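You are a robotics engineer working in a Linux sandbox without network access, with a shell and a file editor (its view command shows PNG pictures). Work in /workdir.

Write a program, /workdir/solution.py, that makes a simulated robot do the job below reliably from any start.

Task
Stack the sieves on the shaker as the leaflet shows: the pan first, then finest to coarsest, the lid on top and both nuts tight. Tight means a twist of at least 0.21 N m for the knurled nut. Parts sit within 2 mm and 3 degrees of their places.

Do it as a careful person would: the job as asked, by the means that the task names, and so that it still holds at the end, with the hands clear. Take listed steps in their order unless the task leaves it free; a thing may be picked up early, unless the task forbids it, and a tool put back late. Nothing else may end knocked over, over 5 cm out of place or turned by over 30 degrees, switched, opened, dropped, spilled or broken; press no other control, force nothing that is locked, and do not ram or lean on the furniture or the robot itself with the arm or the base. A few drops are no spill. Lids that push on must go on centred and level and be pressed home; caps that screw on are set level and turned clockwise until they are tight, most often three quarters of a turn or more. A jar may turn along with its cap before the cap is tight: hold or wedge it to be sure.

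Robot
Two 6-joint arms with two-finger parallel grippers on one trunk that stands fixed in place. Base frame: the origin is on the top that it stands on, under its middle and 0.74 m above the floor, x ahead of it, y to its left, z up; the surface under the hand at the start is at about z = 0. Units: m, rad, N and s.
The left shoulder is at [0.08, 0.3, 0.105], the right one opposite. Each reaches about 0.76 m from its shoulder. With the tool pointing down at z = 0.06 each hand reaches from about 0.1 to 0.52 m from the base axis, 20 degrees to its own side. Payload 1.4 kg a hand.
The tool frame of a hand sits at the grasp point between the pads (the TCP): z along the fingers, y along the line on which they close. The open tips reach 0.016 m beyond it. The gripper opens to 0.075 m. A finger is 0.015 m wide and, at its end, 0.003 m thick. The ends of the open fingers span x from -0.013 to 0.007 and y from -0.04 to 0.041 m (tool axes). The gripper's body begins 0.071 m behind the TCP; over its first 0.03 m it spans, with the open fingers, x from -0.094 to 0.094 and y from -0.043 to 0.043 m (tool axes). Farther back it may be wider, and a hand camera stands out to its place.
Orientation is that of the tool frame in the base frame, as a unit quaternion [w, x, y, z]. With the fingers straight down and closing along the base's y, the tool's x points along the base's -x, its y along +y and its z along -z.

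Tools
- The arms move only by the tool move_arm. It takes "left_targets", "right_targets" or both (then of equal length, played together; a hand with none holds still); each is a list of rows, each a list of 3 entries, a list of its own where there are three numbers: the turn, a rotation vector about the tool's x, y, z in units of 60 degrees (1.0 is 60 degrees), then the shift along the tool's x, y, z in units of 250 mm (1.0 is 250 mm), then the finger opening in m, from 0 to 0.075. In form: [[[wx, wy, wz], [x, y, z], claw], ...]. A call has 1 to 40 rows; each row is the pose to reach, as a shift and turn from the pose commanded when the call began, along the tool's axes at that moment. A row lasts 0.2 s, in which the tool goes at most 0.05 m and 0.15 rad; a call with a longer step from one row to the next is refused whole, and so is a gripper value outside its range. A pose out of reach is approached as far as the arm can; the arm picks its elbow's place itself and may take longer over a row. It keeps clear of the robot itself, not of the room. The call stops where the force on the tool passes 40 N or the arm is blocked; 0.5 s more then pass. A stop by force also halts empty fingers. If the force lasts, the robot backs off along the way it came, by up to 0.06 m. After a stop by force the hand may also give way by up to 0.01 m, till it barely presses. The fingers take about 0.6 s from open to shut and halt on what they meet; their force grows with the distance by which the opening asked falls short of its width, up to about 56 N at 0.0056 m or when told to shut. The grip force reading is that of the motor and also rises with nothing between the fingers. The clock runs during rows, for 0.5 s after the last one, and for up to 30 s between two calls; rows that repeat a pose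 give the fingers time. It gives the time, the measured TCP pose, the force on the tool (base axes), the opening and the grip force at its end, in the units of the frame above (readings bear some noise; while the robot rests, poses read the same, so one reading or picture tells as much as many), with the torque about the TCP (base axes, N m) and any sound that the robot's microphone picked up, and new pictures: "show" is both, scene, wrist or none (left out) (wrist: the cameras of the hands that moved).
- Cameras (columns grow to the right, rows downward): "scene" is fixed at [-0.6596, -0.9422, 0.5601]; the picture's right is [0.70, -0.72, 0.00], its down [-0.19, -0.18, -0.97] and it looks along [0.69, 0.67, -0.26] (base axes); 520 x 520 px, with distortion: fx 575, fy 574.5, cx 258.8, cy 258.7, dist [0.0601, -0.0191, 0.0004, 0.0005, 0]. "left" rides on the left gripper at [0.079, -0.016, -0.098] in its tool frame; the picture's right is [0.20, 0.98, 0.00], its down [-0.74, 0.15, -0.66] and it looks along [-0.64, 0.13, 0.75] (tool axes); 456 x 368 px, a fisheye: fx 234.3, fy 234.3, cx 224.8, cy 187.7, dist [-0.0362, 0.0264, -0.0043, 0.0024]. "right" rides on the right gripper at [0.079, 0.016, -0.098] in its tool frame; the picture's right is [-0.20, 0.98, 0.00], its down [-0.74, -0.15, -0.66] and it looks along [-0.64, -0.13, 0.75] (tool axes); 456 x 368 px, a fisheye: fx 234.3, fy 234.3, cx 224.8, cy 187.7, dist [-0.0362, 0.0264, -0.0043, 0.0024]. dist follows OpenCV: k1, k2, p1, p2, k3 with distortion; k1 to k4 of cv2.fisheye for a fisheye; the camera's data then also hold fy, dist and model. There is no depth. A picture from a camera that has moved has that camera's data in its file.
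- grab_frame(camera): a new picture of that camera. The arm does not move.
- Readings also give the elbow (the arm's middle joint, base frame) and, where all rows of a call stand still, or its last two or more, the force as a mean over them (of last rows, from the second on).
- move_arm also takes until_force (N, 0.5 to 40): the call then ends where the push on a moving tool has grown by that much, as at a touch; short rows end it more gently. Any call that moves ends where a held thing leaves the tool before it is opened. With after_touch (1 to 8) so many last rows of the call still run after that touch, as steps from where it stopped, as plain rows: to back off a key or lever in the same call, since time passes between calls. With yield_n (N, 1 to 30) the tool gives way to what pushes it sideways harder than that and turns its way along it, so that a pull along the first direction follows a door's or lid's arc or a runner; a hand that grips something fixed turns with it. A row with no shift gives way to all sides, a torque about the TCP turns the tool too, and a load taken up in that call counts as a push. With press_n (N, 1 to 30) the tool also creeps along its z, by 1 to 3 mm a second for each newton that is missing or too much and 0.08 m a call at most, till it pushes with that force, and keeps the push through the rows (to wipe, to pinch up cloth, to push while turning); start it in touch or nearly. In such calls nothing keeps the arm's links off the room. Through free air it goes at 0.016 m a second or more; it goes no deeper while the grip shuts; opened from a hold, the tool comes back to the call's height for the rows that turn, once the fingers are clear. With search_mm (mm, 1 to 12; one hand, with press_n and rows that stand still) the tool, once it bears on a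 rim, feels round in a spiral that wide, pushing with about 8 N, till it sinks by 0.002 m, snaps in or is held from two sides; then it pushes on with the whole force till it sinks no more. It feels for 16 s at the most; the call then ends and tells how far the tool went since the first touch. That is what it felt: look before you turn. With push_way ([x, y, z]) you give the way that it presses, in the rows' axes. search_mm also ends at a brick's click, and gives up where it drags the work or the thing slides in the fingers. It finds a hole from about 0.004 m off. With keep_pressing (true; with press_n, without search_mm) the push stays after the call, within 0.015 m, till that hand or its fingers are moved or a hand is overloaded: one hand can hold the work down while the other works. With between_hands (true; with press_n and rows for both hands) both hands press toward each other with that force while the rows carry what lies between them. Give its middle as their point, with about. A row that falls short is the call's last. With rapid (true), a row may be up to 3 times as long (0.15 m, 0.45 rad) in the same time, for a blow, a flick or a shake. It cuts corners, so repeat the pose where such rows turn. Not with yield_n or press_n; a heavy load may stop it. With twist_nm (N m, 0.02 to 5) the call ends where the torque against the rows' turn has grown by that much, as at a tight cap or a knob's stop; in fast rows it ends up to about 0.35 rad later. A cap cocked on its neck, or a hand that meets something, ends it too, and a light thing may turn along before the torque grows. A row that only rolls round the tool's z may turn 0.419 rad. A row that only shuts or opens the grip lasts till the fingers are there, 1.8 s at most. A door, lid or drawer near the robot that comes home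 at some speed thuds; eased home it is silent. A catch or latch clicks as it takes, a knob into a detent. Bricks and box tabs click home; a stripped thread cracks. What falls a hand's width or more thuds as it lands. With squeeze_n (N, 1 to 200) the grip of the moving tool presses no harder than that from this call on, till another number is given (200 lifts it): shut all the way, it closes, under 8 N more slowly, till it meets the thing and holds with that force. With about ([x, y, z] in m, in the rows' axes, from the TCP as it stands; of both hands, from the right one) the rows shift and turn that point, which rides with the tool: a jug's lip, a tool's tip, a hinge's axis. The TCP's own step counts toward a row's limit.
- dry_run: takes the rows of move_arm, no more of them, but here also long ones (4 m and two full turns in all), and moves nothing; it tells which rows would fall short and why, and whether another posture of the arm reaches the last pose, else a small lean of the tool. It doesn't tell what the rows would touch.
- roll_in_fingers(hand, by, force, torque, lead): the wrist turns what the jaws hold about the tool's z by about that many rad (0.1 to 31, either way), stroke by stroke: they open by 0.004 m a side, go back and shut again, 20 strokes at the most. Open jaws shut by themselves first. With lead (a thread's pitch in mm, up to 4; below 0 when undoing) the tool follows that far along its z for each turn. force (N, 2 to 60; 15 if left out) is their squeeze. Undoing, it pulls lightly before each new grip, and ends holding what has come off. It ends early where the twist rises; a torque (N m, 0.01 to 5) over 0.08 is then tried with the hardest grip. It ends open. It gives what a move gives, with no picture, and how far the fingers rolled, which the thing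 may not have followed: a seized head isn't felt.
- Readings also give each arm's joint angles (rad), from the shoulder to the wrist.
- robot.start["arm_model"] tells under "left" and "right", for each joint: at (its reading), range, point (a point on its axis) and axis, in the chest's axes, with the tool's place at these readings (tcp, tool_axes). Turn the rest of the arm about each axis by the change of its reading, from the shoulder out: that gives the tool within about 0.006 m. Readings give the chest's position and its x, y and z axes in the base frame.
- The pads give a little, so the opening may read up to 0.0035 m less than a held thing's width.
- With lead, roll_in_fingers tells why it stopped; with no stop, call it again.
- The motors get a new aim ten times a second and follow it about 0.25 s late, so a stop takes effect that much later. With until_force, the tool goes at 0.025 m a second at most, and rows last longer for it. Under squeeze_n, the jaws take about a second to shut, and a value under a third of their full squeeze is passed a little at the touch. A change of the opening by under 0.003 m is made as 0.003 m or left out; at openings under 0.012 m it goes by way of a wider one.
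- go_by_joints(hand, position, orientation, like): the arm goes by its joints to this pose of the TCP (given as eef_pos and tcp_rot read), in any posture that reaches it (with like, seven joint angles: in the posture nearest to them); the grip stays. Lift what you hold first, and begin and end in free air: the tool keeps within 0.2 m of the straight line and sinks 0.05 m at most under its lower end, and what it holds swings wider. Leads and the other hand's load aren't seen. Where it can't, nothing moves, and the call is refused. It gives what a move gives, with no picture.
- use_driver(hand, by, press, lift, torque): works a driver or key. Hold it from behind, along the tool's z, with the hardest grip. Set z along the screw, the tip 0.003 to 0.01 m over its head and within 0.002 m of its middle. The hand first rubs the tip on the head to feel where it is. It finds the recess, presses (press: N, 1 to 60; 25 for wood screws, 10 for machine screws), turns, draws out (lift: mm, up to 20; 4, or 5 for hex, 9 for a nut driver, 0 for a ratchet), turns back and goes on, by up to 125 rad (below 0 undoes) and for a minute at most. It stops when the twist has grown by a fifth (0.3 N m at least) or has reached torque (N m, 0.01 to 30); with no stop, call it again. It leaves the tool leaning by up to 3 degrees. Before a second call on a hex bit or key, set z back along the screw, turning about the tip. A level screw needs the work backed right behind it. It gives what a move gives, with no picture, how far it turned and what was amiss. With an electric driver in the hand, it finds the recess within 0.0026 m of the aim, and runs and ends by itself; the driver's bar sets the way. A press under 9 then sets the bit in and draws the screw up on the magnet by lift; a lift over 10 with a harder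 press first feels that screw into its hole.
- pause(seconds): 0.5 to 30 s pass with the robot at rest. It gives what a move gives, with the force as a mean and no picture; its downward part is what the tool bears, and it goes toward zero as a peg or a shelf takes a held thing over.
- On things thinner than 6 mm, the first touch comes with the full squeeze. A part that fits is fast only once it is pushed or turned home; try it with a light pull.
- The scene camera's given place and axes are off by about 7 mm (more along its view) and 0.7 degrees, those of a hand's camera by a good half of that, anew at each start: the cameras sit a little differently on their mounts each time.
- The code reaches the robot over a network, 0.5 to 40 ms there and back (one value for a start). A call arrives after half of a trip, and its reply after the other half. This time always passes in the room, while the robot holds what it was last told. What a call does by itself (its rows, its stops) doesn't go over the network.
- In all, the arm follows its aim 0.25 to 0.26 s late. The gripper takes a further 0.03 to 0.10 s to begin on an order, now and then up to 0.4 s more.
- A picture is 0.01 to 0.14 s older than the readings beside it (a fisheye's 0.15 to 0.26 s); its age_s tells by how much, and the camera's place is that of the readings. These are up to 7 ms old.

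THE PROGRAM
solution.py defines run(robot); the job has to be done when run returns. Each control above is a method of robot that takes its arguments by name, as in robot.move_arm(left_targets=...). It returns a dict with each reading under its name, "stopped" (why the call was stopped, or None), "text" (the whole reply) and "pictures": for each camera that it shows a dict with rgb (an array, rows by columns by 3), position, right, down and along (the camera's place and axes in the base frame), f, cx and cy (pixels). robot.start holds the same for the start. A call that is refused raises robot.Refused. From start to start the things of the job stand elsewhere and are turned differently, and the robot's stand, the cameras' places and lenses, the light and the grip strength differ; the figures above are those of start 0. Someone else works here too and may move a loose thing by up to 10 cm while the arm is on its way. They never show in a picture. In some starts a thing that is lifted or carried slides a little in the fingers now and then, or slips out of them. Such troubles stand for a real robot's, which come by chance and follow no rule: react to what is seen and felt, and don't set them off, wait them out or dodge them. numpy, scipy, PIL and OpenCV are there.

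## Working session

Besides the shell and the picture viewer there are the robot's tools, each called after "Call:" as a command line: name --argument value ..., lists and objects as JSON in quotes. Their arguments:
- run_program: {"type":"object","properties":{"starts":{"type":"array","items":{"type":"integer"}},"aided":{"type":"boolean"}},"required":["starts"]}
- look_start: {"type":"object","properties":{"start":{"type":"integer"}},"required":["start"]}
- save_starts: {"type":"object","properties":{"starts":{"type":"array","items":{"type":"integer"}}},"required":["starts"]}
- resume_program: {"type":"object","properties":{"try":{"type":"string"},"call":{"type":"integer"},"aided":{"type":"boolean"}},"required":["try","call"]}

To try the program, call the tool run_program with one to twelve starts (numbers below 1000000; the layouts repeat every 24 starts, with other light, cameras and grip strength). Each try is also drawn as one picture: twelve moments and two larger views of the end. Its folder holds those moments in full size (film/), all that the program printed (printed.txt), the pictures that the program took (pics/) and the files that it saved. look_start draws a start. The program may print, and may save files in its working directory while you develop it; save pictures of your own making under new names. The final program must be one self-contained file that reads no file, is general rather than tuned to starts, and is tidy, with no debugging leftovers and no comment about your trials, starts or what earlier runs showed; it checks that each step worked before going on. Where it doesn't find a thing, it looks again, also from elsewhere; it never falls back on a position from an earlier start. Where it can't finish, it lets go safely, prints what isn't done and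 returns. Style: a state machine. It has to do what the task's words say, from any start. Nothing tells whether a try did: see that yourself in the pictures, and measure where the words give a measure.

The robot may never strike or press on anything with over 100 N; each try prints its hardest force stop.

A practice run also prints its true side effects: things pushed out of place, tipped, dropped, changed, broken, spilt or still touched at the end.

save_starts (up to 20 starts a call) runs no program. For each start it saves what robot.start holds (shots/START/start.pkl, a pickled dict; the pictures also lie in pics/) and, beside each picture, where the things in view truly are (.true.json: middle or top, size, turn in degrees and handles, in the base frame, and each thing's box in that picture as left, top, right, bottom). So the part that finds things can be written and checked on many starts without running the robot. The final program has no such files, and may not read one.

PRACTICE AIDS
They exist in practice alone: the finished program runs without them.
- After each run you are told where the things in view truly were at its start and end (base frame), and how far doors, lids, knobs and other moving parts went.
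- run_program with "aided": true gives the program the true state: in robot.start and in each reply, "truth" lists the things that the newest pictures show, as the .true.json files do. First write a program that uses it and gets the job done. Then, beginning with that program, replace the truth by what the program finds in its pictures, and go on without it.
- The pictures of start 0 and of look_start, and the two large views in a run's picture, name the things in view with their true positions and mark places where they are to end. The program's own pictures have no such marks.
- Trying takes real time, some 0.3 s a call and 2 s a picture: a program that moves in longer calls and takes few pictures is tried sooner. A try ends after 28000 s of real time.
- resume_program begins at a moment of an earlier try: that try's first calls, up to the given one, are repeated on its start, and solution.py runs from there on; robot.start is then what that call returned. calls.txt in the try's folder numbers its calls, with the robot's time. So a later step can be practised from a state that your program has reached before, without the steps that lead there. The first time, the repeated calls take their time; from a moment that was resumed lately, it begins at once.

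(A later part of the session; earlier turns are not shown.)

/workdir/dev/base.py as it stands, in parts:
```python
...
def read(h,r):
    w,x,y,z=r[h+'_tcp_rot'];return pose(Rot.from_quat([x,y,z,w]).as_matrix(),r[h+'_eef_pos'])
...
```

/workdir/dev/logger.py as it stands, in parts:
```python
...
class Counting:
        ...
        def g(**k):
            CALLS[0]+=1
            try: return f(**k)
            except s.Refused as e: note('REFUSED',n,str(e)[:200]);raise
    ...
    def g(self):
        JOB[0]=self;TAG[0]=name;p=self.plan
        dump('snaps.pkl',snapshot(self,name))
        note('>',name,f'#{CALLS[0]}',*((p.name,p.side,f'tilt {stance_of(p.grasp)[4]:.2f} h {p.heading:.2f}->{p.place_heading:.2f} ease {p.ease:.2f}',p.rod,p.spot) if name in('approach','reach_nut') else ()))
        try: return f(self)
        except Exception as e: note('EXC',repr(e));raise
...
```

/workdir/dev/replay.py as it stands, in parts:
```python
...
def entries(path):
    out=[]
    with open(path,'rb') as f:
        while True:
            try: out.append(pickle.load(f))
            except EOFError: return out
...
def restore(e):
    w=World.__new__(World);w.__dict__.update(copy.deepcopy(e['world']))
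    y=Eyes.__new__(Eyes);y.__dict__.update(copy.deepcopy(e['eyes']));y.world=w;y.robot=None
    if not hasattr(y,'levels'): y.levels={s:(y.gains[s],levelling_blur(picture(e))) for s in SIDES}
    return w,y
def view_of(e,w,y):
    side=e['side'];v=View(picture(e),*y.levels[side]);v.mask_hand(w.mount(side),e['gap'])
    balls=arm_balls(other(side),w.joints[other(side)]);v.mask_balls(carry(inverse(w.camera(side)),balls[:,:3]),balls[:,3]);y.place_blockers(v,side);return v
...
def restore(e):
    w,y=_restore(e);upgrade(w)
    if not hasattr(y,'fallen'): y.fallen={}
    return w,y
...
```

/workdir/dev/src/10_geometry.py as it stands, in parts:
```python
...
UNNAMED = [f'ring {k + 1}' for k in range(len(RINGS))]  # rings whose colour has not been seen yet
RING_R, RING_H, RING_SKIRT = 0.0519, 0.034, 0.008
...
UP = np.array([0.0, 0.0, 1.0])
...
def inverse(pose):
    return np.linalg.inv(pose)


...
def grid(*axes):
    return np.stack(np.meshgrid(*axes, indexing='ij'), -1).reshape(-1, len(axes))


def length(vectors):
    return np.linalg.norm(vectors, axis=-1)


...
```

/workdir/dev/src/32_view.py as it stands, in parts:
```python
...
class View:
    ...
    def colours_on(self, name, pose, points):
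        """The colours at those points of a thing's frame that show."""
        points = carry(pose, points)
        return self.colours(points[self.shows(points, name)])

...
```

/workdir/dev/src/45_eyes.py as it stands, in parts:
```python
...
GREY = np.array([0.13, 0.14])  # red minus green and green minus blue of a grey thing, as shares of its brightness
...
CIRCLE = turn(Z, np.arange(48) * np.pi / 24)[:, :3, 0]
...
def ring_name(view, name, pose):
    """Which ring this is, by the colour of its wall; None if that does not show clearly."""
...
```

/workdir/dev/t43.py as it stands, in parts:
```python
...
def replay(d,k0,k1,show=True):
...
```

Call:
run_program --starts '[48,49,50,51,52,54,59,60,61,63,69,70]' --aided true

```text
start 48: the program ran to its end; ended at 1198 s after 459 calls; force stops 0; side effects: none; picture: runs/027_start48/film.png
truly, at the start (base frame, m): sieve pan middle [0.405, -0.407, 0.017], turned 177.0 degrees; blue sieve middle [0.236, 0.183, 0.017], turned -61.0 degrees; green sieve middle [0.299, -0.246, 0.017], turned -84.0 degrees; yellow sieve middle [0.392, 0.381, 0.017], turned -91.0 degrees; red sieve middle [0.248, 0.393, 0.017], turned -2.0 degrees; black sieve middle [0.432, 0.231, 0.017], turned -131.0 degrees; clamp lid middle [0.486, -0.186, 0.019], turned 100.0 degrees; knurled nut middle [0.3, -0.147, 0.008], turned -75.0 degrees; knurled nut middle [0.25, 0.032, 0.008], turned -48.0 degrees; leaflet middle [0.67, 0.312, 0.133], turned -90.0 degrees
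truly, at the end (base frame, m): sieve pan middle [0.368, 0.01, 0.064], turned -158.0 degrees; blue sieve middle [0.368, 0.01, 0.09], turned -140.0 degrees; green sieve middle [0.368, 0.01, 0.116], turned 15.0 degrees; yellow sieve middle [0.368, 0.01, 0.142], turned -178.0 degrees; red sieve middle [0.368, 0.01, 0.168], turned -157.0 degrees; black sieve middle [0.368, 0.01, 0.194], turned -133.0 degrees; clamp lid middle [0.368, 0.01, 0.224], turned 90.0 degrees; knurled nut middle [0.368, -0.06, 0.234], turned 164.0 degrees; knurled nut middle [0.368, 0.08, 0.235], turned -55.0 degrees
The pan is in its place.
The blue sieve is in its place.
The green sieve is in its place.
The yellow sieve is in its place.
Setback in carry: stopped in row 16 (left hand): the held thing left the tool; the commanded pose is now the measured one.
The red sieve is in its place.
The black sieve is in its place.
The lid is in its place.
The first nut is in its place.
The second nut is in its place.
The sieves are stacked, and the lid is clamped.

start 49: the program ran to its end; ended at 1190 s after 471 calls; force stops 0; side effects: none; picture: runs/027_start49/film.png
truly, at the start (base frame, m): sieve pan middle [0.277, -0.16, 0.017], turned 97.0 degrees; blue sieve middle [0.207, 0.26, 0.017], turned -32.0 degrees; green sieve middle [0.122, 0.091, 0.017], turned 18.0 degrees; yellow sieve middle [0.392, 0.524, 0.017], turned 145.0 degrees; red sieve middle [0.177, 0.436, 0.017], turned -62.0 degrees; black sieve middle [0.378, 0.327, 0.017], turned -45.0 degrees; clamp lid middle [0.5, -0.142, 0.019], turned -25.0 degrees; knurled nut middle [0.194, -0.037, 0.008], turned -60.0 degrees; knurled nut middle [0.333, -0.051, 0.008], turned -33.0 degrees; leaflet middle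 [0.67, 0.419, 0.133], turned -91.0 degrees
truly, at the end (base frame, m): sieve pan middle [0.369, 0.11, 0.064], turned 151.0 degrees; blue sieve middle [0.368, 0.11, 0.09], turned -107.0 degrees; green sieve middle [0.368, 0.11, 0.116], turned -89.0 degrees; yellow sieve middle [0.368, 0.11, 0.142], turned 66.0 degrees; red sieve middle [0.368, 0.11, 0.168], turned 145.0 degrees; black sieve middle [0.368, 0.11, 0.194], turned -44.0 degrees; clamp lid middle [0.367, 0.11, 0.224], turned -90.0 degrees; knurled nut middle [0.368, 0.18, 0.234], turned -135.0 degrees; knurled nut middle [0.368, 0.04, 0.234], turned -58.0 degrees
The pan is in its place.
The blue sieve is in its place.
The green sieve is in its place.
The yellow sieve is in its place.
The red sieve is in its place.
The black sieve is in its place.
The lid is in its place.
The second nut is in its place.
The first nut is in its place.
The sieves are stacked, and the lid is clamped.

start 50: the program ran to its end; ended at 1128 s after 444 calls; force stops 0; side effects: none; picture: runs/027_start50/film.png
truly, at the start (base frame, m): sieve pan middle [0.283, -0.223, 0.017], turned 88.0 degrees; blue sieve middle [0.247, 0.308, 0.017], turned 36.0 degrees; green sieve middle [0.175, -0.077, 0.017], turned -99.0 degrees; yellow sieve middle [0.424, 0.52, 0.017], turned -48.0 degrees; red sieve middle [0.176, 0.475, 0.017], turned 98.0 degrees; black sieve middle [0.445, 0.3, 0.017], turned 102.0 degrees; clamp lid middle [0.451, -0.062, 0.019], turned -160.0 degrees; knurled nut middle [0.104, 0.073, 0.008], turned 116.0 degrees; knurled nut middle [0.493, 0.134, 0.008], turned 170.0 degrees; leaflet middle [0.624, 0.459, 0.133], turned -90.0 degrees
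truly, at the end (base frame, m): yellow sieve middle [0.318, 0.109, 0.142], turned -150.0 degrees; red sieve middle [0.319, 0.109, 0.168], turned -65.0 degrees; clamp lid middle [0.319, 0.11, 0.224], turned -90.0 degrees; leaflet middle [0.624, 0.459, 0.133], turned -90.0 degrees
The pan is in its place.
Setback in lift: stopped in row 7 (left hand): the held thing left the tool; the commanded pose is now the measured one.
The blue sieve is in its place.
The green sieve is in its place.
The yellow sieve is in its place.
The red sieve is in its place.
The black sieve is in its place.
The lid is in its place.
The first nut is in its place.
The second nut is in its place.
The sieves are stacked, and the lid is clamped.

start 51: the program ran to its end; ended at 1182 s after 473 calls; force stops 0; side effects: none; picture: runs/027_start51/film.png
truly, at the start (base frame, m): sieve pan middle [0.131, -0.126, 0.017], turned 30.0 degrees; blue sieve middle [0.243, 0.364, 0.017], turned -145.0 degrees; green sieve middle [0.32, 0.015, 0.017], turned -111.0 degrees; yellow sieve middle [0.43, 0.599, 0.017], turned -171.0 degrees; red sieve middle [0.183, 0.603, 0.017], turned 127.0 degrees; black sieve middle [0.434, 0.449, 0.017], turned 90.0 degrees; clamp lid middle [0.512, -0.049, 0.019], turned -168.0 degrees; knurled nut middle [0.181, 0.128, 0.008], turned 104.0 degrees; knurled nut middle [0.121, 0.03, 0.008], turned 151.0 degrees; leaflet middle [0.664, 0.585, 0.133], turned -91.0 degrees
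truly, at the end (base frame, m): sieve pan middle [0.368, 0.21, 0.064], turned -30.0 degrees; blue sieve middle [0.368, 0.21, 0.09], turned -78.0 degrees; green sieve middle [0.369, 0.21, 0.116], turned -110.0 degrees; yellow sieve middle [0.369, 0.21, 0.142], turned 148.0 degrees; red sieve middle [0.369, 0.21, 0.168], turned -36.0 degrees; black sieve middle [0.368, 0.21, 0.194], turned 41.0 degrees; clamp lid middle [0.368, 0.21, 0.224], turned -90.0 degrees
The pan is in its place.
The blue sieve is in its place.
The green sieve is in its place.
The yellow sieve is in its place.
The red sieve is in its place.
The black sieve is in its place.
The lid is in its place.
The first nut is in its place.
The second nut is in its place.
The sieves are stacked, and the lid is clamped.

start 52: the program ran to its end; ended at 1172 s after 459 calls; force stops 0; side effects: none; picture: runs/027_start52/film.png
truly, at the start (base frame, m): sieve pan middle [0.168, -0.097, 0.017], turned 109.0 degrees; blue sieve middle [0.309, 0.394, 0.017], turned -56.0 degrees; green sieve middle [0.149, 0.13, 0.017], turned 102.0 degrees; yellow sieve middle [0.478, 0.401, 0.017], turned 99.0 degrees; red sieve middle [0.191, 0.568, 0.017], turned -112.0 degrees; black sieve middle [0.538, 0.22, 0.017], turned -121.0 degrees; clamp lid middle [0.422, -0.118, 0.019], turned 180.0 degrees; knurled nut middle [0.156, 0.253, 0.008], turned 82.0 degrees; knurled nut middle [0.298, 0.499, 0.008], turned 179.0 degrees; leaflet middle [0.667, 0.54, 0.133], turned -90.0 degrees
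truly, at the end (base frame, m): sieve pan middle [0.368, 0.21, 0.064], turned 162.0 degrees; blue sieve middle [0.368, 0.21, 0.09], turned -76.0 degrees; green sieve middle [0.368, 0.21, 0.116], turned -105.0 degrees; yellow sieve middle [0.368, 0.21, 0.142], turned 60.0 degrees; red sieve middle [0.368, 0.21, 0.168], turned 84.0 degrees; black sieve middle [0.368, 0.21, 0.194], turned -87.0 degrees; clamp lid middle [0.368, 0.21, 0.224], turned -90.0 degrees; knurled nut middle [0.368, 0.14, 0.234], turned -28.0 degrees
The pan is in its place.
The blue sieve is in its place.
The green sieve is in its place.
The yellow sieve is in its place.
The red sieve is in its place.
The black sieve is in its place.
The lid is in its place.
The first nut is in its place.
The second nut is in its place.
The sieves are stacked, and the lid is clamped.

start 54: the program ran to its end; ended at 269 s after 104 calls; force stops 0; side effects: none; picture: runs/027_start54/film.png
truly, at the start (base frame, m): sieve pan middle [0.35, -0.613, 0.017], turned 113.0 degrees; blue sieve middle [0.118, -0.141, 0.017], turned 154.0 degrees; green sieve middle [0.211, -0.367, 0.017], turned 115.0 degrees; yellow sieve middle [0.442, 0.189, 0.017], turned 156.0 degrees; red sieve middle [0.256, 0.18, 0.017], turned -164.0 degrees; black sieve middle [0.422, 0.028, 0.017], turned -173.0 degrees; clamp lid middle [0.539, -0.434, 0.019], turned 175.0 degrees; knurled nut middle [0.42, -0.36, 0.008], turned 74.0 degrees; knurled nut middle [0.192, 0.046, 0.008], turned -147.0 degrees; leaflet middle [0.669, 0.153, 0.133], turned -90.0 degrees
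truly, at the end (base frame, m): sieve pan middle [0.35, -0.613, 0.017], turned 113.0 degrees; blue sieve middle [0.118, -0.141, 0.017], turned 154.0 degrees; green sieve middle [0.211, -0.367, 0.017], turned 115.0 degrees; yellow sieve middle [0.442, 0.189, 0.017], turned 156.0 degrees; red sieve middle [0.256, 0.18, 0.017], turned -164.0 degrees; black sieve middle [0.422, 0.028, 0.017], turned -173.0 degrees; clamp lid middle [0.539, -0.434, 0.019], turned 175.0 degrees; knurled nut middle [0.42, -0.36, 0.008], turned 74.0 degrees; knurled nut middle [0.192, 0.046, 0.008], turned -147.0 degrees
The pan is nowhere to be seen.
Not done: the pan is not in its place; the blue sieve is not in its place; the green sieve is not in its place; the yellow sieve is not in its place; the red sieve is not in its place; the black sieve is not in its place; the lid is not in its place; the first nut is not in its place; the second nut is not in its place; the first nut is not tight; the second nut is not tight.

start 59: the program ran to its end; ended at 1155 s after 463 calls; force stops 0; side effects: none; picture: runs/027_start59/film.png
truly, at the start (base frame, m): sieve pan middle [0.354, -0.323, 0.017], turned -125.0 degrees; blue sieve middle [0.195, 0.278, 0.017], turned -19.0 degrees; green sieve middle [0.275, -0.075, 0.017], turned -152.0 degrees; yellow sieve middle [0.439, 0.522, 0.017], turned -161.0 degrees; red sieve middle [0.149, 0.45, 0.017], turned -132.0 degrees; black sieve middle [0.432, 0.346, 0.017], turned -12.0 degrees; clamp lid middle [0.545, -0.107, 0.019], turned -51.0 degrees; knurled nut middle [0.118, 0.141, 0.008], turned -58.0 degrees; knurled nut middle [0.238, 0.094, 0.008], turned -92.0 degrees; leaflet middle [0.648, 0.351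, 0.133], turned -89.0 degrees
truly, at the end (base frame, m): sieve pan middle [0.368, 0.11, 0.064], turned -115.0 degrees; blue sieve middle [0.368, 0.11, 0.09], turned -129.0 degrees; green sieve middle [0.368, 0.11, 0.116], turned -150.0 degrees; yellow sieve middle [0.368, 0.11, 0.142], turned 126.0 degrees; red sieve middle [0.369, 0.11, 0.168], turned 71.0 degrees
The pan is in its place.
The blue sieve is in its place.
The green sieve is in its place.
The yellow sieve is in its place.
The red sieve is in its place.
The black sieve is in its place.
The lid is in its place.
The second nut is in its place.
The first nut is in its place.
The sieves are stacked, and the lid is clamped.

start 60: the program ran to its end; ended at 1169 s after 466 calls; force stops 0; side effects: none; picture: runs/027_start60/film.png
truly, at the start (base frame, m): sieve pan middle [0.353, -0.238, 0.017], turned -180.0 degrees; blue sieve middle [0.208, 0.447, 0.017], turned -44.0 degrees; green sieve middle [0.307, 0.014, 0.017], turned 152.0 degrees; yellow sieve middle [0.417, 0.597, 0.017], turned 112.0 degrees; red sieve middle [0.165, 0.609, 0.017], turned -123.0 degrees; black sieve middle [0.374, 0.422, 0.017], turned 73.0 degrees; clamp lid middle [0.494, -0.102, 0.019], turned 8.0 degrees; knurled nut middle [0.227, 0.281, 0.008], turned 108.0 degrees; knurled nut middle [0.141, 0.166, 0.008], turned 111.0 degrees
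truly, at the end (base frame, m): sieve pan middle [0.368, 0.21, 0.064], turned -178.0 degrees; blue sieve middle [0.368, 0.21, 0.09], turned -165.0 degrees; green sieve middle [0.369, 0.21, 0.116], turned 153.0 degrees
The pan is in its place.
Setback in lift: stopped in row 8 (left hand): the held thing left the tool; the commanded pose is now the measured one.
The blue sieve is in its place.
The green sieve is in its place.
The yellow sieve is in its place.
The red sieve is in its place.
The black sieve is in its place.
The lid is in its place.
The first nut is in its place.
The second nut is in its place.
The sieves are stacked, and the lid is clamped.

start 61: the program ran to its end; ended at 1222 s after 489 calls; force stops 0; side effects: none; picture: runs/027_start61/film.png
truly, at the start (base frame, m): sieve pan middle [0.325, -0.258, 0.017], turned -109.0 degrees; blue sieve middle [0.269, 0.285, 0.017], turned 167.0 degrees; green sieve middle [0.163, 0.037, 0.017], turned -24.0 degrees; yellow sieve middle [0.393, 0.47, 0.017], turned -156.0 degrees; red sieve middle [0.185, 0.49, 0.017], turned -121.0 degrees; black sieve middle [0.408, 0.324, 0.017], turned 11.0 degrees; clamp lid middle [0.537, -0.159, 0.019], turned 39.0 degrees; knurled nut middle [0.144, 0.212, 0.008], turned -143.0 degrees; knurled nut middle [0.349, -0.05, 0.008], turned -79.0 degrees; leaflet middle [0.671, 0.442, 0.133], turned -90.0 degrees
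truly, at the end (base frame, m): sieve pan middle [0.368, 0.11, 0.064], turned -110.0 degrees; blue sieve middle [0.368, 0.11, 0.09], turned 174.0 degrees; green sieve middle [0.369, 0.11, 0.116], turned -91.0 degrees; yellow sieve middle [0.368, 0.11, 0.142], turned 145.0 degrees; red sieve middle [0.368, 0.11, 0.168], turned 76.0 degrees; black sieve middle [0.368, 0.11, 0.194], turned 14.0 degrees; clamp lid middle [0.368, 0.11, 0.224], turned 90.0 degrees; knurled nut middle [0.368, 0.04, 0.234], turned 9.0 degrees; knurled nut middle [0.368, 0.18, 0.234], turned -91.0 degrees
The pan is in its place.
The blue sieve is in its place.
The green sieve is in its place.
The yellow sieve is in its place.
The red sieve is in its place.
The black sieve is in its place.
The lid is in its place.
The second nut is in its place.
The first nut is in its place.
The sieves are stacked, and the lid is clamped.

start 63: the program ran to its end; ended at 1131 s after 447 calls; force stops 0; side effects: none; picture: runs/027_start63/film.png
truly, at the start (base frame, m): sieve pan middle [0.237, -0.051, 0.017], turned 95.0 degrees; blue sieve middle [0.131, 0.462, 0.017], turned 83.0 degrees; green sieve middle [0.294, 0.113, 0.017], turned 5.0 degrees; yellow sieve middle [0.411, 0.534, 0.017], turned 11.0 degrees; red sieve middle [0.176, 0.621, 0.017], turned -120.0 degrees; black sieve middle [0.529, 0.354, 0.017], turned 180.0 degrees; clamp lid middle [0.459, 0.08, 0.019], turned -101.0 degrees; knurled nut middle [0.21, 0.203, 0.008], turned -179.0 degrees
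truly, at the end (base frame, m): sieve pan middle [0.368, 0.31, 0.064], turned 138.0 degrees; blue sieve middle [0.368, 0.31, 0.09], turned -75.0 degrees; green sieve middle [0.368, 0.31, 0.116], turned 38.0 degrees; yellow sieve middle [0.368, 0.31, 0.142], turned 15.0 degrees; red sieve middle [0.368, 0.31, 0.168], turned -121.0 degrees; black sieve middle [0.368, 0.31, 0.194], turned -105.0 degrees; clamp lid middle [0.367, 0.31, 0.224], turned -90.0 degrees; knurled nut middle [0.368, 0.38, 0.234], turned -146.0 degrees; knurled nut middle [0.368, 0.24, 0.234], turned 148.0 degrees
The pan is in its place.
The blue sieve is in its place.
The green sieve is in its place.
The yellow sieve is in its place.
The red sieve is in its place.
The black sieve is in its place.
The lid is in its place.
The first nut is in its place.
The second nut is in its place.
The sieves are stacked, and the lid is clamped.

start 69: the program ran to its end; ended at 1217 s after 475 calls; force stops 0; side effects: none; picture: runs/027_start69/film.png
truly, at the start (base frame, m): sieve pan middle [0.165, -0.464, 0.017], turned 70.0 degrees; blue sieve middle [0.157, -0.065, 0.017], turned -162.0 degrees; green sieve middle [0.298, -0.297, 0.017], turned 167.0 degrees; yellow sieve middle [0.39, 0.352, 0.017], turned -54.0 degrees; red sieve middle [0.295, 0.146, 0.017], turned 176.0 degrees; black sieve middle [0.451, 0.074, 0.017], turned 81.0 degrees; clamp lid middle [0.529, -0.267, 0.019], turned -157.0 degrees; knurled nut middle [0.512, -0.03, 0.008], turned -45.0 degrees; knurled nut middle [0.227, -0.2, 0.008], turned -108.0 degrees; leaflet middle [0.631, 0.255, 0.133], turned -88.0 degrees
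truly, at the end (base frame, m): sieve pan middle [0.368, -0.09, 0.064], turned -141.0 degrees; blue sieve middle [0.368, -0.09, 0.09], turned -91.0 degrees; green sieve middle [0.368, -0.09, 0.116], turned -124.0 degrees; yellow sieve middle [0.367, -0.09, 0.142], turned 162.0 degrees; red sieve middle [0.368, -0.09, 0.168], turned 175.0 degrees; black sieve middle [0.368, -0.09, 0.194], turned 98.0 degrees; clamp lid middle [0.368, -0.091, 0.224], turned -90.0 degrees; knurled nut middle [0.368, -0.02, 0.234], turned -11.0 degrees; knurled nut middle [0.368, -0.16, 0.234], turned 89.0 degrees
The pan is in its place.
The blue sieve is in its place.
The green sieve is in its place.
The yellow sieve is in its place.
The red sieve is in its place.
The black sieve is in its place.
The lid is in its place.
The first nut is in its place.
The second nut is in its place.
The sieves are stacked, and the lid is clamped.

start 70: the program ran to its end; ended at 1156 s after 463 calls; force stops 0; side effects: none; picture: runs/027_start70/film.png
truly, at the start (base frame, m): sieve pan middle [0.243, -0.232, 0.017], turned -134.0 degrees; blue sieve middle [0.212, 0.239, 0.017], turned -71.0 degrees; green sieve middle [0.186, -0.016, 0.017], turned 95.0 degrees; yellow sieve middle [0.454, 0.468, 0.017], turned -171.0 degrees; red sieve middle [0.21, 0.415, 0.017], turned -31.0 degrees; black sieve middle [0.424, 0.312, 0.017], turned 46.0 degrees; clamp lid middle [0.424, -0.199, 0.019], turned 123.0 degrees; knurled nut middle [0.162, 0.079, 0.008], turned -44.0 degrees; knurled nut middle [0.515, -0.02, 0.008], turned 73.0 degrees; leaflet middle [0.664, 0.419, 0.133], turned -89.0 degrees
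truly, at the end (base frame, m): sieve pan middle [0.368, 0.11, 0.064], turned -39.0 degrees; blue sieve middle [0.368, 0.11, 0.09], turned -171.0 degrees; green sieve middle [0.368, 0.11, 0.116], turned 130.0 degrees; yellow sieve middle [0.368, 0.109, 0.142], turned 129.0 degrees; red sieve middle [0.368, 0.11, 0.168], turned 176.0 degrees; black sieve middle [0.368, 0.11, 0.194], turned 48.0 degrees; clamp lid middle [0.368, 0.111, 0.224], turned 90.0 degrees; knurled nut middle [0.368, 0.18, 0.234], turned -66.0 degrees; knurled nut middle [0.368, 0.04, 0.235], turned 121.0 degrees
The pan is in its place.
The blue sieve is in its place.
The green sieve is in its place.
The yellow sieve is in its place.
The red sieve is in its place.
The black sieve is in its place.
Setback in lift: stopped in row 9 (left hand): the arm was blocked; the commanded pose is now the measured one.
The lid is in its place.
The first nut is in its place.
The second nut is in its place.
The sieves are stacked, and the lid is clamped.
```

```bash
cd /workdir; cat runs/027_start54/notes.txt | cut -c1-200; echo; grep -n -B14 -A28 "was blocked" runs/027_start70/notes.txt | cut -c1-230 | head -80
```

```text
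   0.0 > wake #0
   0.0 look0 l yel:0.91/3  
  11.0 look1 r rin:0.73/2 gre:0.92/1  
  18.4 > draw_back #2
  21.7 look2 l yel:0.84/0 bla:0.92/0 red:0.89/0  
  31.0 look3 r gre:0.81/1 rin:0.68/2 bla:0.88/5 sha:0.87/1 lid:0.66/0  
  31.0 > survey #8
  37.7 look4 r gre:0.79/0 rin:0.65/1 lid:0.68/1  
  42.1 look5 l red:0.86/3 yel:0.82/1 bla:0.88/0 sha:0.81/1 fir:0.88/0 blu:0.83/0  
  47.7 look6 l yel:0.86/2 bla:0.90/2 red:0.83/1 sha:0.85/2  
  52.1 look7 l red:0.85/2 yel:0.88/0 bla:0.91/0  
  59.3 look8 r sha:0.88/6 yel:0.78/0 blu:0.64/0 bla:0.84/0 fir:0.91/1 red:0.81/0  
  64.5 look9 r rin:0.64/2 lid:0.64/1 sha:0.88/2  
  67.8 look10 r gre:0.78/1 rin:0.66/0 lid:0.66/0  
  70.9 look11 r gre:0.80/0 rin:0.68/0 lid:0.69/0  
  76.2 look12 l red:0.86/1 yel:0.81/1 fir:0.90/0 bla:0.91/0  
  81.6 look13 l red:0.85/0 yel:0.86/0 sha:0.92/0 fir:0.88/0 bla:0.93/0 blu:0.87/0  
  86.3 look14 l bla:0.89/3 gre:0.83/1 sha:0.89/0 yel:0.89/0  
  91.0 look15 l bla:0.86/2 yel:0.82/1  
  96.1 look16 l yel:0.82/0  
 100.3 look17 l red:0.85/1 yel:0.88/1 bla:0.93/1  
 105.1 look18 l red:0.85/2 yel:0.89/0 bla:0.92/0  
 113.1 look19 r blu:0.63/3 sha:0.88/6 red:0.90/1 fir:0.91/0  
 116.8 look20 r gre:0.81/1 blu:0.68/1 red:0.84/0 lid:0.73/1 sha:0.86/2 fir:0.93/0  
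 121.5 look21 r bla:0.88/1 red:0.82/1 yel:0.87/0 sha:0.83/8  
 128.5 look22 r lid:0.75/2 sha:0.86/1 bla:0.85/1 yel:0.85/0  
 134.2 look23 r lid:0.72/1 rin:0.70/1  
 138.3 look24 r lid:0.78/1 rin:0.69/1  
 142.0 look25 r gre:0.76/2 sha:0.88/2 lid:0.66/0 rin:0.70/0 bla:0.90/0  
 142.0 > choose #52
 142.0 > find #52
 147.3 look26 r rin:0.77/1 lid:0.79/2  
 151.1 look27 r rin:0.72/0 lid:0.67/3 sha:0.81/1  
 156.5 look28 r rin:0.81/0  
 160.1 look29 r rin:0.74/1 lid:0.79/1  
 163.1 look30 r lid:0.76/1 rin:0.70/0  
 166.1 look31 r gre:0.80/2 rin:0.65/0 lid:0.67/1  
 171.4 look32 l red:0.86/1 yel:0.81/0 blu:0.80/0 sha:0.81/1 bla:0.87/0 fir:0.90/0  
 177.8 look33 l yel:0.86/1 bla:0.90/1 red:0.85/0 sha:0.83/1  
 182.6 look34 l red:0.86/0 yel:0.82/1 fir:0.88/0 bla:0.90/0  
 188.0 look35 l red:0.84/0 yel:0.87/0 sha:0.92/0 fir:0.91/0 bla:0.91/0 blu:0.87/0  
 194.3 look36 l bla:0.90/2 gre:0.83/0 sha:0.90/0 yel:0.88/0  
 200.7 look37 l bla:0.83/1 yel:0.80/1  
 207.2 look38 l yel:0.81/0  
 211.3 look39 l red:0.87/1 yel:0.89/0 bla:0.93/0  
 214.2 look40 l red:0.86/0 yel:0.88/1 bla:0.91/1  
 220.9 look41 r sha:0.86/6 yel:0.78/0 blu:0.73/0 fir:0.91/0 bla:0.87/0 red:0.82/0  
 226.7 look42 r rin:0.66/2 lid:0.65/1 sha:0.88/1  
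 230.0 look43 r gre:0.81/1 rin:0.65/0 lid:0.69/0  
 237.2 look44 r blu:0.66/4 sha:0.88/3 red:0.87/0 fir:0.92/0  
 240.7 look45 r gre:0.82/1 blu:0.67/1 lid:0.68/1 red:0.84/0 sha:0.81/2 fir:0.92/0  
 245.3 look46 r bla:0.88/0 red:0.82/2 yel:0.86/0 sha:0.82/7  
 252.9 look47 r lid:0.76/1 sha:0.86/1 bla:0.86/0 yel:0.86/0  
 257.3 look48 r lid:0.71/1 rin:0.75/0  
 261.2 look49 r lid:0.79/0 rin:0.71/1  
 265.1 look50 r gre:0.77/2 sha:0.87/2 lid:0.65/0 rin:0.70/0 bla:0.92/0  
 265.1 > finish #102
 268.9 look51 r gre:0.79/2 rin:0.68/0 lid:0.67/0  

131- 440.3 look65 l bla:0.80/0 red:0.83/0 lid:0.71/0 gre:0.85/1 yel:0.89/0 blu:0.82/0 sha:0.82/0   | off -0.3,1.3 aside 1.3 up 14.8 lean 1.4 | true [0.367 0.111 0.209] yaw 47.0 tilt 2
132- 450.0 look66 l bla:0.80/0 red:0.84/1 lid:0.72/0 gre:0.84/1 yel:0.89/0 blu:0.82/0 sha:0.83/0   | off -1.3,1.4 aside 1.9 up 13.1 lean 1.0 | true [0.366 0.111 0.207] yaw 47.0 tilt 1
133- 450.0 > lower #198
134- 457.5 look67 l bla:0.80/0 lid:0.72/0 gre:0.86/1 red:0.80/0 yel:0.89/0 blu:0.85/0 sha:0.88/0   | off -0.6,0.4 aside 0.7 up 0.0 lean 0.2 | true [0.367 0.11  0.194] yaw 47.0 tilt 0
135- 457.5 > centre #202
136- 457.5 > let_go #202
137- 463.4 > inspect #205
138- 463.4 look68 l bla:0.83/1 lid:0.68/1 yel:0.86/0 gre:0.79/2 red:0.85/1 sha:0.85/1 blu:0.64/0   | off -0.2,0.1 aside 0.2 up -0.0 lean 0.3 | true [0.367 0.11  0.194] yaw 47.0 tilt 0
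139- 463.4 > choose #206
140- 463.4 > approach #206 lid left tilt 0.84 h -0.61->-1.22 ease 0.85 0 None
141- 468.3 look69 l lid:0.73/6   | true [ 0.424 -0.199  0.019] yaw 123.0 tilt 0
142- 468.3 > take #208
143- 475.0 look70 l lid:0.79/4   | true [ 0.424 -0.199  0.019] yaw 123.0 tilt 0
144- 480.7 > lift #213
145: 483.5 STOPPED stopped in row 9 (left hand): the arm was blocked; the commanded pose is now the measured one [ 0.4101 -0.1834  0.0822 -0.6144  0.7881]
146: 483.5 EXC Setback('stopped in row 9 (left hand): the arm was blocked; the commanded pose is now the measured one')
147- 483.5 > recover #214
148- 484.3 > lift #215
149- 486.0 look71 l lid:0.59/0 fir:0.81/0   | true [ 0.416 -0.186  0.083] yaw 123.0 tilt 5
150- 486.0 > carry #217
151- 490.9 look72 l lid:0.60/0 bla:0.85/1 red:0.83/0 yel:0.66/0   | true [0.32  0.111 0.281] yaw 91.0 tilt 1
152- 497.3 > bring_over #221
153- 499.6 > line_up #222
154- 499.6 look73 l lid:0.63/0 bla:0.76/1   | off -1.0,0.7 aside 1.7 up 59.0 lean 0.3 | true [0.366 0.11  0.284] yaw 90.0 tilt 0
155- 506.2 look74 l lid:0.63/0 bla:0.79/3   | off -0.5,-0.4 aside 1.2 up 42.3 lean 0.7 | true [0.367 0.109 0.267] yaw 90.0 tilt 1
156- 511.0 look75 l lid:0.62/0 bla:0.79/1   | off -1.1,-1.3 aside 1.9 up 44.0 lean 1.0 | true [0.366 0.108 0.269] yaw 90.0 tilt 1
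157- 511.0 > lower #228
158- 519.5 look76 l lid:0.58/1 bla:0.77/2   | off 1.8,-2.1 aside 2.9 up 37.6 lean 1.8 | true [0.369 0.108 0.263] yaw 90.0 tilt 2
159- 519.5 > lift #232
160- 521.6 look77 l lid:0.60/1 bla:0.78/0   | true [0.367 0.109 0.284] yaw 90.0 tilt 2
161- 521.6 > carry #234
162- 521.6 > bring_over #234
163- 523.6 > line_up #235
164- 523.6 look78 l lid:0.60/0 bla:0.79/2   | off -0.7,1.3 aside 1.5 up 60.6 lean 0.6 | true [0.367 0.11  0.285] yaw 90.0 tilt 1
165- 530.3 look79 l lid:0.58/0 bla:0.81/2   | off -4.4,7.1 aside 8.4 up 44.9 lean 1.2 | true [0.363 0.117 0.27 ] yaw 90.0 tilt 1
166- 535.1 look80 l lid:0.58/0 bla:0.83/4   | off -4.3,5.1 aside 6.7 up 43.8 lean 1.1 | true [0.363 0.114 0.268] yaw 89.0 tilt 1
167- 535.1 > lower #241
168- 549.4 look81 l lid:0.65/0 red:0.85/1 bla:0.90/0 yel:0.86/0   | off 0.2,0.6 aside 0.8 up -1.0 lean 0.3 | true [0.368 0.11  0.224] yaw 90.0 tilt 0
169- 549.4 > let_go #246
170- 555.6 > inspect #249
171- 555.6 look82 l lid:0.77/0   | off -0.1,0.9 aside 1.0 up -1.5 lean 0.4 | true [0.368 0.11  0.224] yaw 90.0 tilt 0
172- 555.6 > choose #250
173- 555.6 > approach #250 first nut right tilt 0.82 h 0.52->0.87 ease 0.73 -1 None
174- 562.1 look83 l    | true [ 0.515 -0.02   0.008] yaw 73.0 tilt 0
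```

```bash
cd /workdir; cat dev/show.py; cat dev/src/32_view.py
```

```text
# show.py run looks... [box=x0,y0,x1,y1] [sc=2] [cols=2] [raw]
exec(open('/workdir/dev/replay.py').read())
d=sys.argv[1];opt=dict(a.split('=') for a in sys.argv[2:] if '=' in a);ks=[int(a) for a in sys.argv[2:] if a.isdigit()]
E=entries('/workdir/runs/'+d+'/log.pkl');ims=[];box=tuple(map(int,opt['box'].split(','))) if 'box' in opt else None;sc=int(opt.get('sc',2))
for k in ks:
    e=E[k];w,y=restore(e);v=view_of(e,w,y)
    if 'raw' in sys.argv: ims.append(overlay(v,[],sc,box,text=f"{k} {e['tag']}"))
    if 'rawonly' in sys.argv: ims.append(overlay(v,[],sc,box,text=f"{k} {e['tag']}"));continue
    ims.append(overlay(v,[(n,f['pose'],None) for n,f in e['fits'].items()],sc,box,text=f"{k} {e['side']} "+' '.join(n[:3] for n in e['fits'])))
tile(ims,int(opt.get('cols',2)))
# ------------------------------------------------------------------ fitting edges in a picture

FAINT = 0.025  # relative change of brightness per pixel at which an edge counts half


@dataclass
class Fit:
    pose: np.ndarray  # in the camera frame
    weight: np.ndarray  # its information matrix
    middle: np.ndarray  # of the edges that show
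    score: float  # the share of these edges that were found
    extent: float  # their length in pixels
    surprise: float  # squared Mahalanobis distance from the expected pose

    @property
    def merit(self):
        return self.score - 0.004 * self.surprise


class View:
    """One fisheye picture of a hand camera."""

    def __init__(self, picture, gains, blur):
        self.focal = np.array([picture['f'], picture.get('fy', picture['f'])])
        self.centre = np.array([picture['cx'], picture['cy']])
        self.dist = picture['dist']
        self.rgb = cv2.GaussianBlur(picture['rgb'].astype(np.float32) * np.float32(gains), (0, 0), blur)
        red, green, blue = np.moveaxis(self.rgb, 2, 0)
        self.planes = np.dstack([self.rgb.mean(2), red - green, green - blue])
        self.all_pixels = np.dstack(np.mgrid[:red.shape[0], :red.shape[1]][::-1])
        self.valid = length((self.all_pixels - self.centre) / self.focal) < 1.01
        self.valid[:3] = self.valid[-3:] = self.valid[:, :3] = self.valid[:, -3:] = False
        self.blockers = {}  # name: pose in the camera frame
        self.slopes = {}

    def bend(self, angle):
        square = angle * angle
        k1, k2, k3, k4 = self.dist
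        return 1 + square * (k1 + square * (k2 + square * (k3 + square * k4)))

    def pixels(self, points):
        aside = np.hypot(points[..., 0], points[..., 1]) + 1e-9
        angle = np.arctan2(aside, points[..., 2])
        return self.centre + self.focal * points[..., :2] * (angle * self.bend(angle) / aside)[..., None]

    def rays(self, pixels):
        offset = (pixels - self.centre) / self.focal
        angle = bent = length(offset) + 1e-9
        for _ in range(6):
            angle = bent / self.bend(angle)
        return np.concatenate([offset * (np.sin(angle) / bent)[..., None], np.cos(angle)[..., None]], -1)

    @cached_property
    def all_rays(self):
        return self.rays(self.all_pixels)

    def cells(self, pixels):
        rows, columns = self.valid.shape
        return (np.clip(pixels[..., 1] + 0.5, 0, rows - 1).astype(int), np.clip(pixels[..., 0] + 0.5, 0, columns - 1).astype(int))

    def mask_hand(self, mount, gap):
        mask = np.zeros(self.valid.shape, np.uint8)
        for hull in hand_hulls(gap):
            cv2.fillConvexPoly(mask, cv2.convexHull(self.pixels(carry(inverse(mount), hull)).round().astype(np.int32)), 1)
        self.valid &= cv2.dilate(mask, cv2.getStructuringElement(cv2.MORPH_ELLIPSE, (7, 7))) == 0

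    def mask_balls(self, centres, radii):
        mask = np.zeros(self.valid.shape, np.uint8)
        for pixel, centre, radius in zip(self.pixels(centres), centres, radii):
            if centre[2] > 0:
                cv2.circle(mask, tuple(pixel.astype(int).tolist()), int(self.focal[0] * radius / length(centre)), 1, -1)
        self.valid &= mask == 0

    def colours(self, points):
        """Brightness, and red minus green and green minus blue as shares of it, at points of the camera frame."""
        planes = self.planes[self.cells(self.pixels(points))]
        return np.concatenate([planes[..., :1], planes[..., 1:] / (planes[..., :1] + 1)], -1)

    def colours_on(self, name, pose, points):
        """The colours at those points of a thing's frame that show."""
        points = carry(pose, points)
        return self.colours(points[self.shows(points, name)])

    def shows(self, points, but=None):
        """Which points of the camera frame lie in the picture, hidden by neither the hand nor another thing."""
        free = self.valid[self.cells(self.pixels(points))]
        for name, pose in self.blockers.items():
            if name != but and free.any():
                into = inverse(pose)
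                free &= unhidden(carry(into, points), into[:3, 3], solids(name))
        return free

    def project(self, edges, pose):
        """Pixels, normals (towards the inside) and pixel lengths of edge samples at the pose(s)."""
        pixels, ahead, inside = (self.pixels(carry(pose, edges[:, 0] + 0.01 * way))
                                 for way in (0, edges[:, 1], 0.01 * edges[:, 2]))
        along = (ahead - pixels) * 100
        stretch = length(along) + 1e-9
        normals = along[..., ::-1] * [1, -1] / stretch[..., None]
        normals *= np.where((normals * (inside - pixels)).sum(-1) < 0, -1, 1)[..., None]
        return pixels, normals, stretch

    def motion(self, edges, pose, normals):
        """How far each sample moves along its normal for a step of the pose."""
        points = carry(pose, edges[:, 0])
        moved = self.pixels(points + 1e-6 * np.eye(3)[:, None]) - self.pixels(points)
        by_shift = (moved * normals).sum(-1).T / 1e-6
        return np.c_[by_shift, np.cross(points - pose[:3, 3], by_shift)]

    @staticmethod
    def response(slope, edges):
        tinted = slope * edges[:, 3]
        return np.where(edges[:, 2].any(1), tinted.sum(-1).clip(0), length(tinted))

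    def match(self, edges, poses, blur):
        """A quick score of how well the edges fit at each of many poses."""
        if blur not in self.slopes:
            soft = cv2.GaussianBlur(self.planes, (0, 0), blur)
            scale = np.hypot(1, blur) / 8 / (soft[..., :1] + 20)
            self.slopes[blur] = [cv2.Sobel(soft, -1, 1 - k, k) * scale for k in (0, 1)]
        scores = []
        for batch in np.array_split(poses, len(poses) // 1000 + 1):
            pixels, normals, stretch = self.project(edges, batch)
            cells = self.cells(pixels)
            right, down = (slope[cells] for slope in self.slopes[blur])
            across = self.response(right * normals[..., :1] + down * normals[..., 1:], edges) ** 2
            astray = length((down * normals[..., :1] - right * normals[..., 1:]) * edges[:, 3]) ** 2
            each = np.where(self.valid[cells], across / (across + 6 * astray + FAINT ** 2), 0.25)
            scores.append((each * stretch).sum(1) / (stretch.sum(1) + 1e-9))
        return np.concatenate(scores)

    def offsets(self, edges, pixels, normals, reach):
        """For each sample the way along its normal to the likeliest edge, and the trust in it."""
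        half = int(np.ceil(5 * reach)) + 2
        way = np.arange(-half, half + 1)[:, None] * 0.5
        along = normals[:, ::-1] * [1, -1]
        profile = sum(cv2.remap(self.planes, np.float32(pixels + way[..., None] * normals + side * along), None,
                                cv2.INTER_LINEAR, borderMode=cv2.BORDER_REPLICATE) for side in (-1.2, 0, 1.2)) / 3
        strength = self.response((profile[2:] - profile[:-2]) / (profile[..., :1].mean(0) + 20), edges)
        before, here, after = strength[:-2], strength[1:-1], strength[2:]
        peak = (here > before) & (here >= after)
        place = way[2:-2] + 0.25 * peak * (before - after) / np.minimum(before - 2 * here + after, -1e-9)
        trust = peak * here ** 2 / (here ** 2 + FAINT ** 2) * np.exp(-0.5 * (place / reach) ** 2)
        best = (trust * here ** 0.3).argmax(0), np.arange(len(edges))
        return place[best], trust[best]

    def visible(self, name, pose, edges=None):
        edges = thing_edges(name, inverse(pose)[:3, 3]) if edges is None else edges
        return edges[self.shows(carry(pose, edges[:, 0]), name)]

    def share(self, name, pose):
        """How much of a thing's edges the picture would show."""
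        edges = thing_edges(name, inverse(pose)[:3, 3])
        stretch = length(edges[:, 1])
        return stretch @ self.shows(carry(pose, edges[:, 0]), name) / (stretch.sum() + 1e-9)

    def refine(self, name, pose, expected, cov, edges=None):
        stiffness = np.linalg.inv(cov + 1e-9 * np.eye(6))
        for reach in (2.5, 1.8, 1.3, 1.0, 0.8, 0.8):
            seen = self.visible(name, pose, edges)
            if len(seen) < 8:
                return None
            pixels, normals, stretch = self.project(seen, pose)
            offset, trust = self.offsets(seen, pixels, normals, reach)
            motion = self.motion(seen, pose, normals)
            weighted = motion.T * trust * np.minimum(stretch / 3, 1) / (1.2 * reach) ** 2
            weight, pull = weighted @ motion, weighted @ offset
            alone = nudge(pose, np.linalg.solve(weight + np.diag([400] * 3 + [25] * 3), pull))
            pose = nudge(pose, np.linalg.solve(weight + stiffness, pull - stiffness @ step_between(expected, pose)))
        drift = step_between(expected, pose)
        return Fit(alone, weight, carry(pose, seen[:, 0]).mean(0), trust @ stretch / stretch.sum(), stretch.sum(),
                   drift @ stiffness @ drift)

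    def fit(self, name, expected, cov, edges=None):
        """Find a thing near its expected pose in the camera frame; None if too little of it shows."""
        seen = self.visible(name, expected, edges)
        if len(seen) < 8:
            return None
        motion = self.motion(seen, expected, self.project(seen, expected)[1])
        root = np.linalg.cholesky(cov + 1e-9 * np.eye(6))
        _, spread, ways = np.linalg.svd(motion @ root / np.sqrt(len(seen)), full_matrices=False)
        starts = [expected]
        if spread[0] > 0.7:
            spread = spread[:4].clip(1e-6)
            pitch = 1.5
            while np.prod(2 * np.floor(3 * spread / pitch) + 1) > 4000:
                pitch *= 1.15
            tries = grid(*[np.arange(-int(3 * s / pitch), int(3 * s / pitch) + 1) * pitch / s for s in spread])
            tries = tries[length(tries) < 3.3]
            steps = tries @ ways[:4] @ root.T
            poses = shift(expected[:3, 3] + steps[:, :3])
            poses[:, :3, :3] = Rotation.from_rotvec(steps[:, 3:]).as_matrix() @ expected[:3, :3]
            scores = self.match(seen[::len(seen) // 70 + 1], poses, 1.0 if pitch < 2 else 2.0) - 0.004 * length(tries) ** 2
            for _ in range(3):
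                best = scores.argmax()
                if scores[best] > 0.15:
                    starts.append(poses[best])
                scores[length((tries - tries[best]) * spread) < 2.2 * pitch] = -1
        fits = [self.refine(name, start, expected, cov, edges) for start in starts]
        return max((fit for fit in fits if fit), key=lambda fit: fit.merit, default=None)
```

```bash
cd /workdir; export OMP_NUM_THREADS=1 OPENBLAS_NUM_THREADS=1; python dev/show.py 027_start54 26 27 28 29 rawonly sc=2 cols=2
cat > dev/t58.py <<'EOF'
# ring_name statistics: shade / warmth / tint for pan and black over logs
exec(open('/workdir/dev/replay.py').read())
def feats(view,name,pose):
    eye = inverse(pose)[:3, 3]
    angle, height = grid(np.arctan2(eye[1], eye[0]) + np.linspace(-0.8, 0.8, 33), np.linspace(0.014, 0.028, 5)).T
    wall = view.colours_on(name, pose, np.c_[RING_R * np.cos(angle), RING_R * np.sin(angle), height])
    around = view.colours_on(name, pose, 0.085 * CIRCLE)
    ph = view.focal[0] * 0.024 * (length(eye[:2]) - RING_R) / length(eye - 0.02 * UP) ** 2
    if len(wall) < 60 or len(around) < 10: return None
    tint = wall[:, 1:] - GREY;tint = np.median(tint[np.argsort(-length(tint))[:len(tint) // 3]], 0)
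    return ph,*tint,np.percentile(wall[:, 0], 25) / np.percentile(around[:, 0], 70), np.median(wall[:, 2]),np.median(around[:,2]),np.median(wall[:,0]),np.median(around[:,0])
if __name__=='__main__':
  for d in sys.argv[1:]:
    for k,e in enumerate(entries(f'/workdir/runs/{d}/log.pkl')):
        w,y=restore(e);v=None
        for n,f in e['fits'].items():
            if n in UNNAMED+['pan','black sieve'] and n not in w.holder and n not in y.fixed:
                v=v or view_of(e,w,y);v.blockers={m:g['pose'] for m,g in e['fits'].items()};F=feats(v,n,f['pose'])
                if F and F[0]>4: print(k,e['side'][0],n,np.round(F,2),ring_name(v,n,f['pose']))
EOF
python dev/t58.py 027_start54
```

```text
1 r ring 2 [ 11.03  -0.17  -0.06   0.69   0.09   0.08 118.79 161.88] None
2 l black sieve [  9.52  -0.01  -0.05   0.36   0.1    0.18  59.1  148.76] black sieve
3 r ring 2 [  9.17  -0.18  -0.06   0.68   0.08   0.07 126.06 170.92] None
3 r black sieve [  8.9   -0.23  -0.2    0.41  -0.05   0.08  64.77 149.02] None
4 r ring 2 [  9.69  -0.17  -0.06   0.63   0.08   0.07 132.24 183.84] None
5 l black sieve [  9.93  -0.02  -0.07   0.35   0.09   0.18  54.76 139.41] black sieve
6 l black sieve [ 10.25  -0.02  -0.05   0.37   0.1    0.18  64.48 159.96] black sieve
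7 l black sieve [  9.44  -0.01  -0.05   0.37   0.1    0.19  59.63 148.49] black sieve
8 r black sieve [  9.41  -0.24  -0.22   0.43  -0.06   0.09  76.25 154.6 ] None
9 r ring 2 [ 10.25  -0.17  -0.06   0.65   0.09   0.08 129.31 185.9 ] None
10 r ring 2 [  9.63  -0.17  -0.06   0.63   0.08   0.07 124.41 172.88] None
11 r ring 2 [  9.66  -0.17  -0.06   0.63   0.08   0.07 128.   178.03] None
12 l black sieve [  9.4   -0.02  -0.07   0.36   0.09   0.19  52.68 136.64] black sieve
13 l black sieve [  9.48  -0.02  -0.05   0.37   0.09   0.19  59.44 146.6 ] black sieve
14 l black sieve [  9.77  -0.02  -0.05   0.39   0.1    0.18  61.13 146.39] black sieve
15 l black sieve [  9.18  -0.02  -0.04   0.37   0.11   0.18  70.28 153.48] black sieve
17 l black sieve [  9.44  -0.01  -0.05   0.38   0.1    0.19  65.65 159.61] black sieve
18 l black sieve [  9.45  -0.01  -0.05   0.38   0.1    0.18  62.34 152.12] black sieve
21 r black sieve [  9.95  -0.23  -0.21   0.42  -0.05   0.08  70.81 149.96] None
22 r black sieve [ 10.03  -0.23  -0.2    0.41  -0.04   0.08  70.76 162.44] None
23 r ring 2 [ 10.74  -0.17  -0.05   0.66   0.09   0.08 118.68 171.11] None
24 r ring 2 [ 10.27  -0.17  -0.05   0.61   0.09   0.08 120.06 168.19] None
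25 r ring 2 [  9.4   -0.17  -0.06   0.68   0.08   0.07 142.19 201.32] None
25 r black sieve [  8.94  -0.22  -0.2    0.41  -0.03   0.07  72.26 171.77] None
26 r ring 2 [  7.02  -0.17  -0.07   0.66   0.08   0.07 143.98 188.03] None
27 r ring 2 [  9.51  -0.17  -0.05   0.72   0.09   0.08 131.94 174.57] None
28 r ring 2 [  9.65  -0.16  -0.05   0.59   0.09   0.05 121.06 184.62] None
29 r ring 2 [  9.52  -0.17  -0.05   0.68   0.09   0.08 134.33 183.39] None
30 r ring 2 [ 10.21  -0.17  -0.05   0.63   0.09   0.08 128.79 176.85] None
31 r ring 2 [  9.67  -0.17  -0.07   0.63   0.08   0.07 129.29 180.16] None
32 l black sieve [  9.92  -0.03  -0.07   0.36   0.09   0.19  52.15 135.09] black sieve
33 l black sieve [ 10.26  -0.01  -0.05   0.37   0.1    0.18  64.59 161.31] black sieve
34 l black sieve [  9.37  -0.02  -0.06   0.36   0.09   0.2   50.79 132.29] black sieve
35 l black sieve [  9.46  -0.02  -0.05   0.38   0.1    0.19  60.5  149.21] black sieve
36 l black sieve [  9.77  -0.02  -0.05   0.38   0.1    0.18  57.95 140.01] black sieve
37 l black sieve [  9.26  -0.02  -0.04   0.37   0.11   0.18  70.44 153.1 ] black sieve
39 l black sieve [  9.39  -0.01  -0.05   0.37   0.1    0.18  57.7  142.45] black sieve
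40 l black sieve [  9.43  -0.01  -0.06   0.38   0.1    0.18  66.57 161.09] black sieve
41 r black sieve [  9.44  -0.24  -0.22   0.43  -0.06   0.08  75.85 156.26] None
42 r ring 2 [ 10.19  -0.17  -0.05   0.65   0.09   0.07 133.92 193.31] None
43 r ring 2 [  9.62  -0.17  -0.06   0.63   0.08   0.07 124.52 174.03] None
46 r black sieve [  9.96  -0.23  -0.21   0.42  -0.05   0.08  71.21 151.37] None
47 r black sieve [ 10.08  -0.23  -0.2    0.41  -0.03   0.08  73.49 169.46] None
48 r ring 2 [ 10.67  -0.17  -0.05   0.66   0.09   0.08 117.73 170.21] None
49 r ring 2 [ 10.23  -0.17  -0.05   0.61   0.09   0.08 110.62 155.85] None
50 r ring 2 [  9.32  -0.17  -0.06   0.69   0.08   0.07 149.15 209.18] None
50 r black sieve [  8.89  -0.22  -0.2    0.41  -0.04   0.08  74.63 176.32] None
51 r ring 2 [  9.56  -0.17  -0.06   0.63   0.08   0.07 117.29 164.62] None
```

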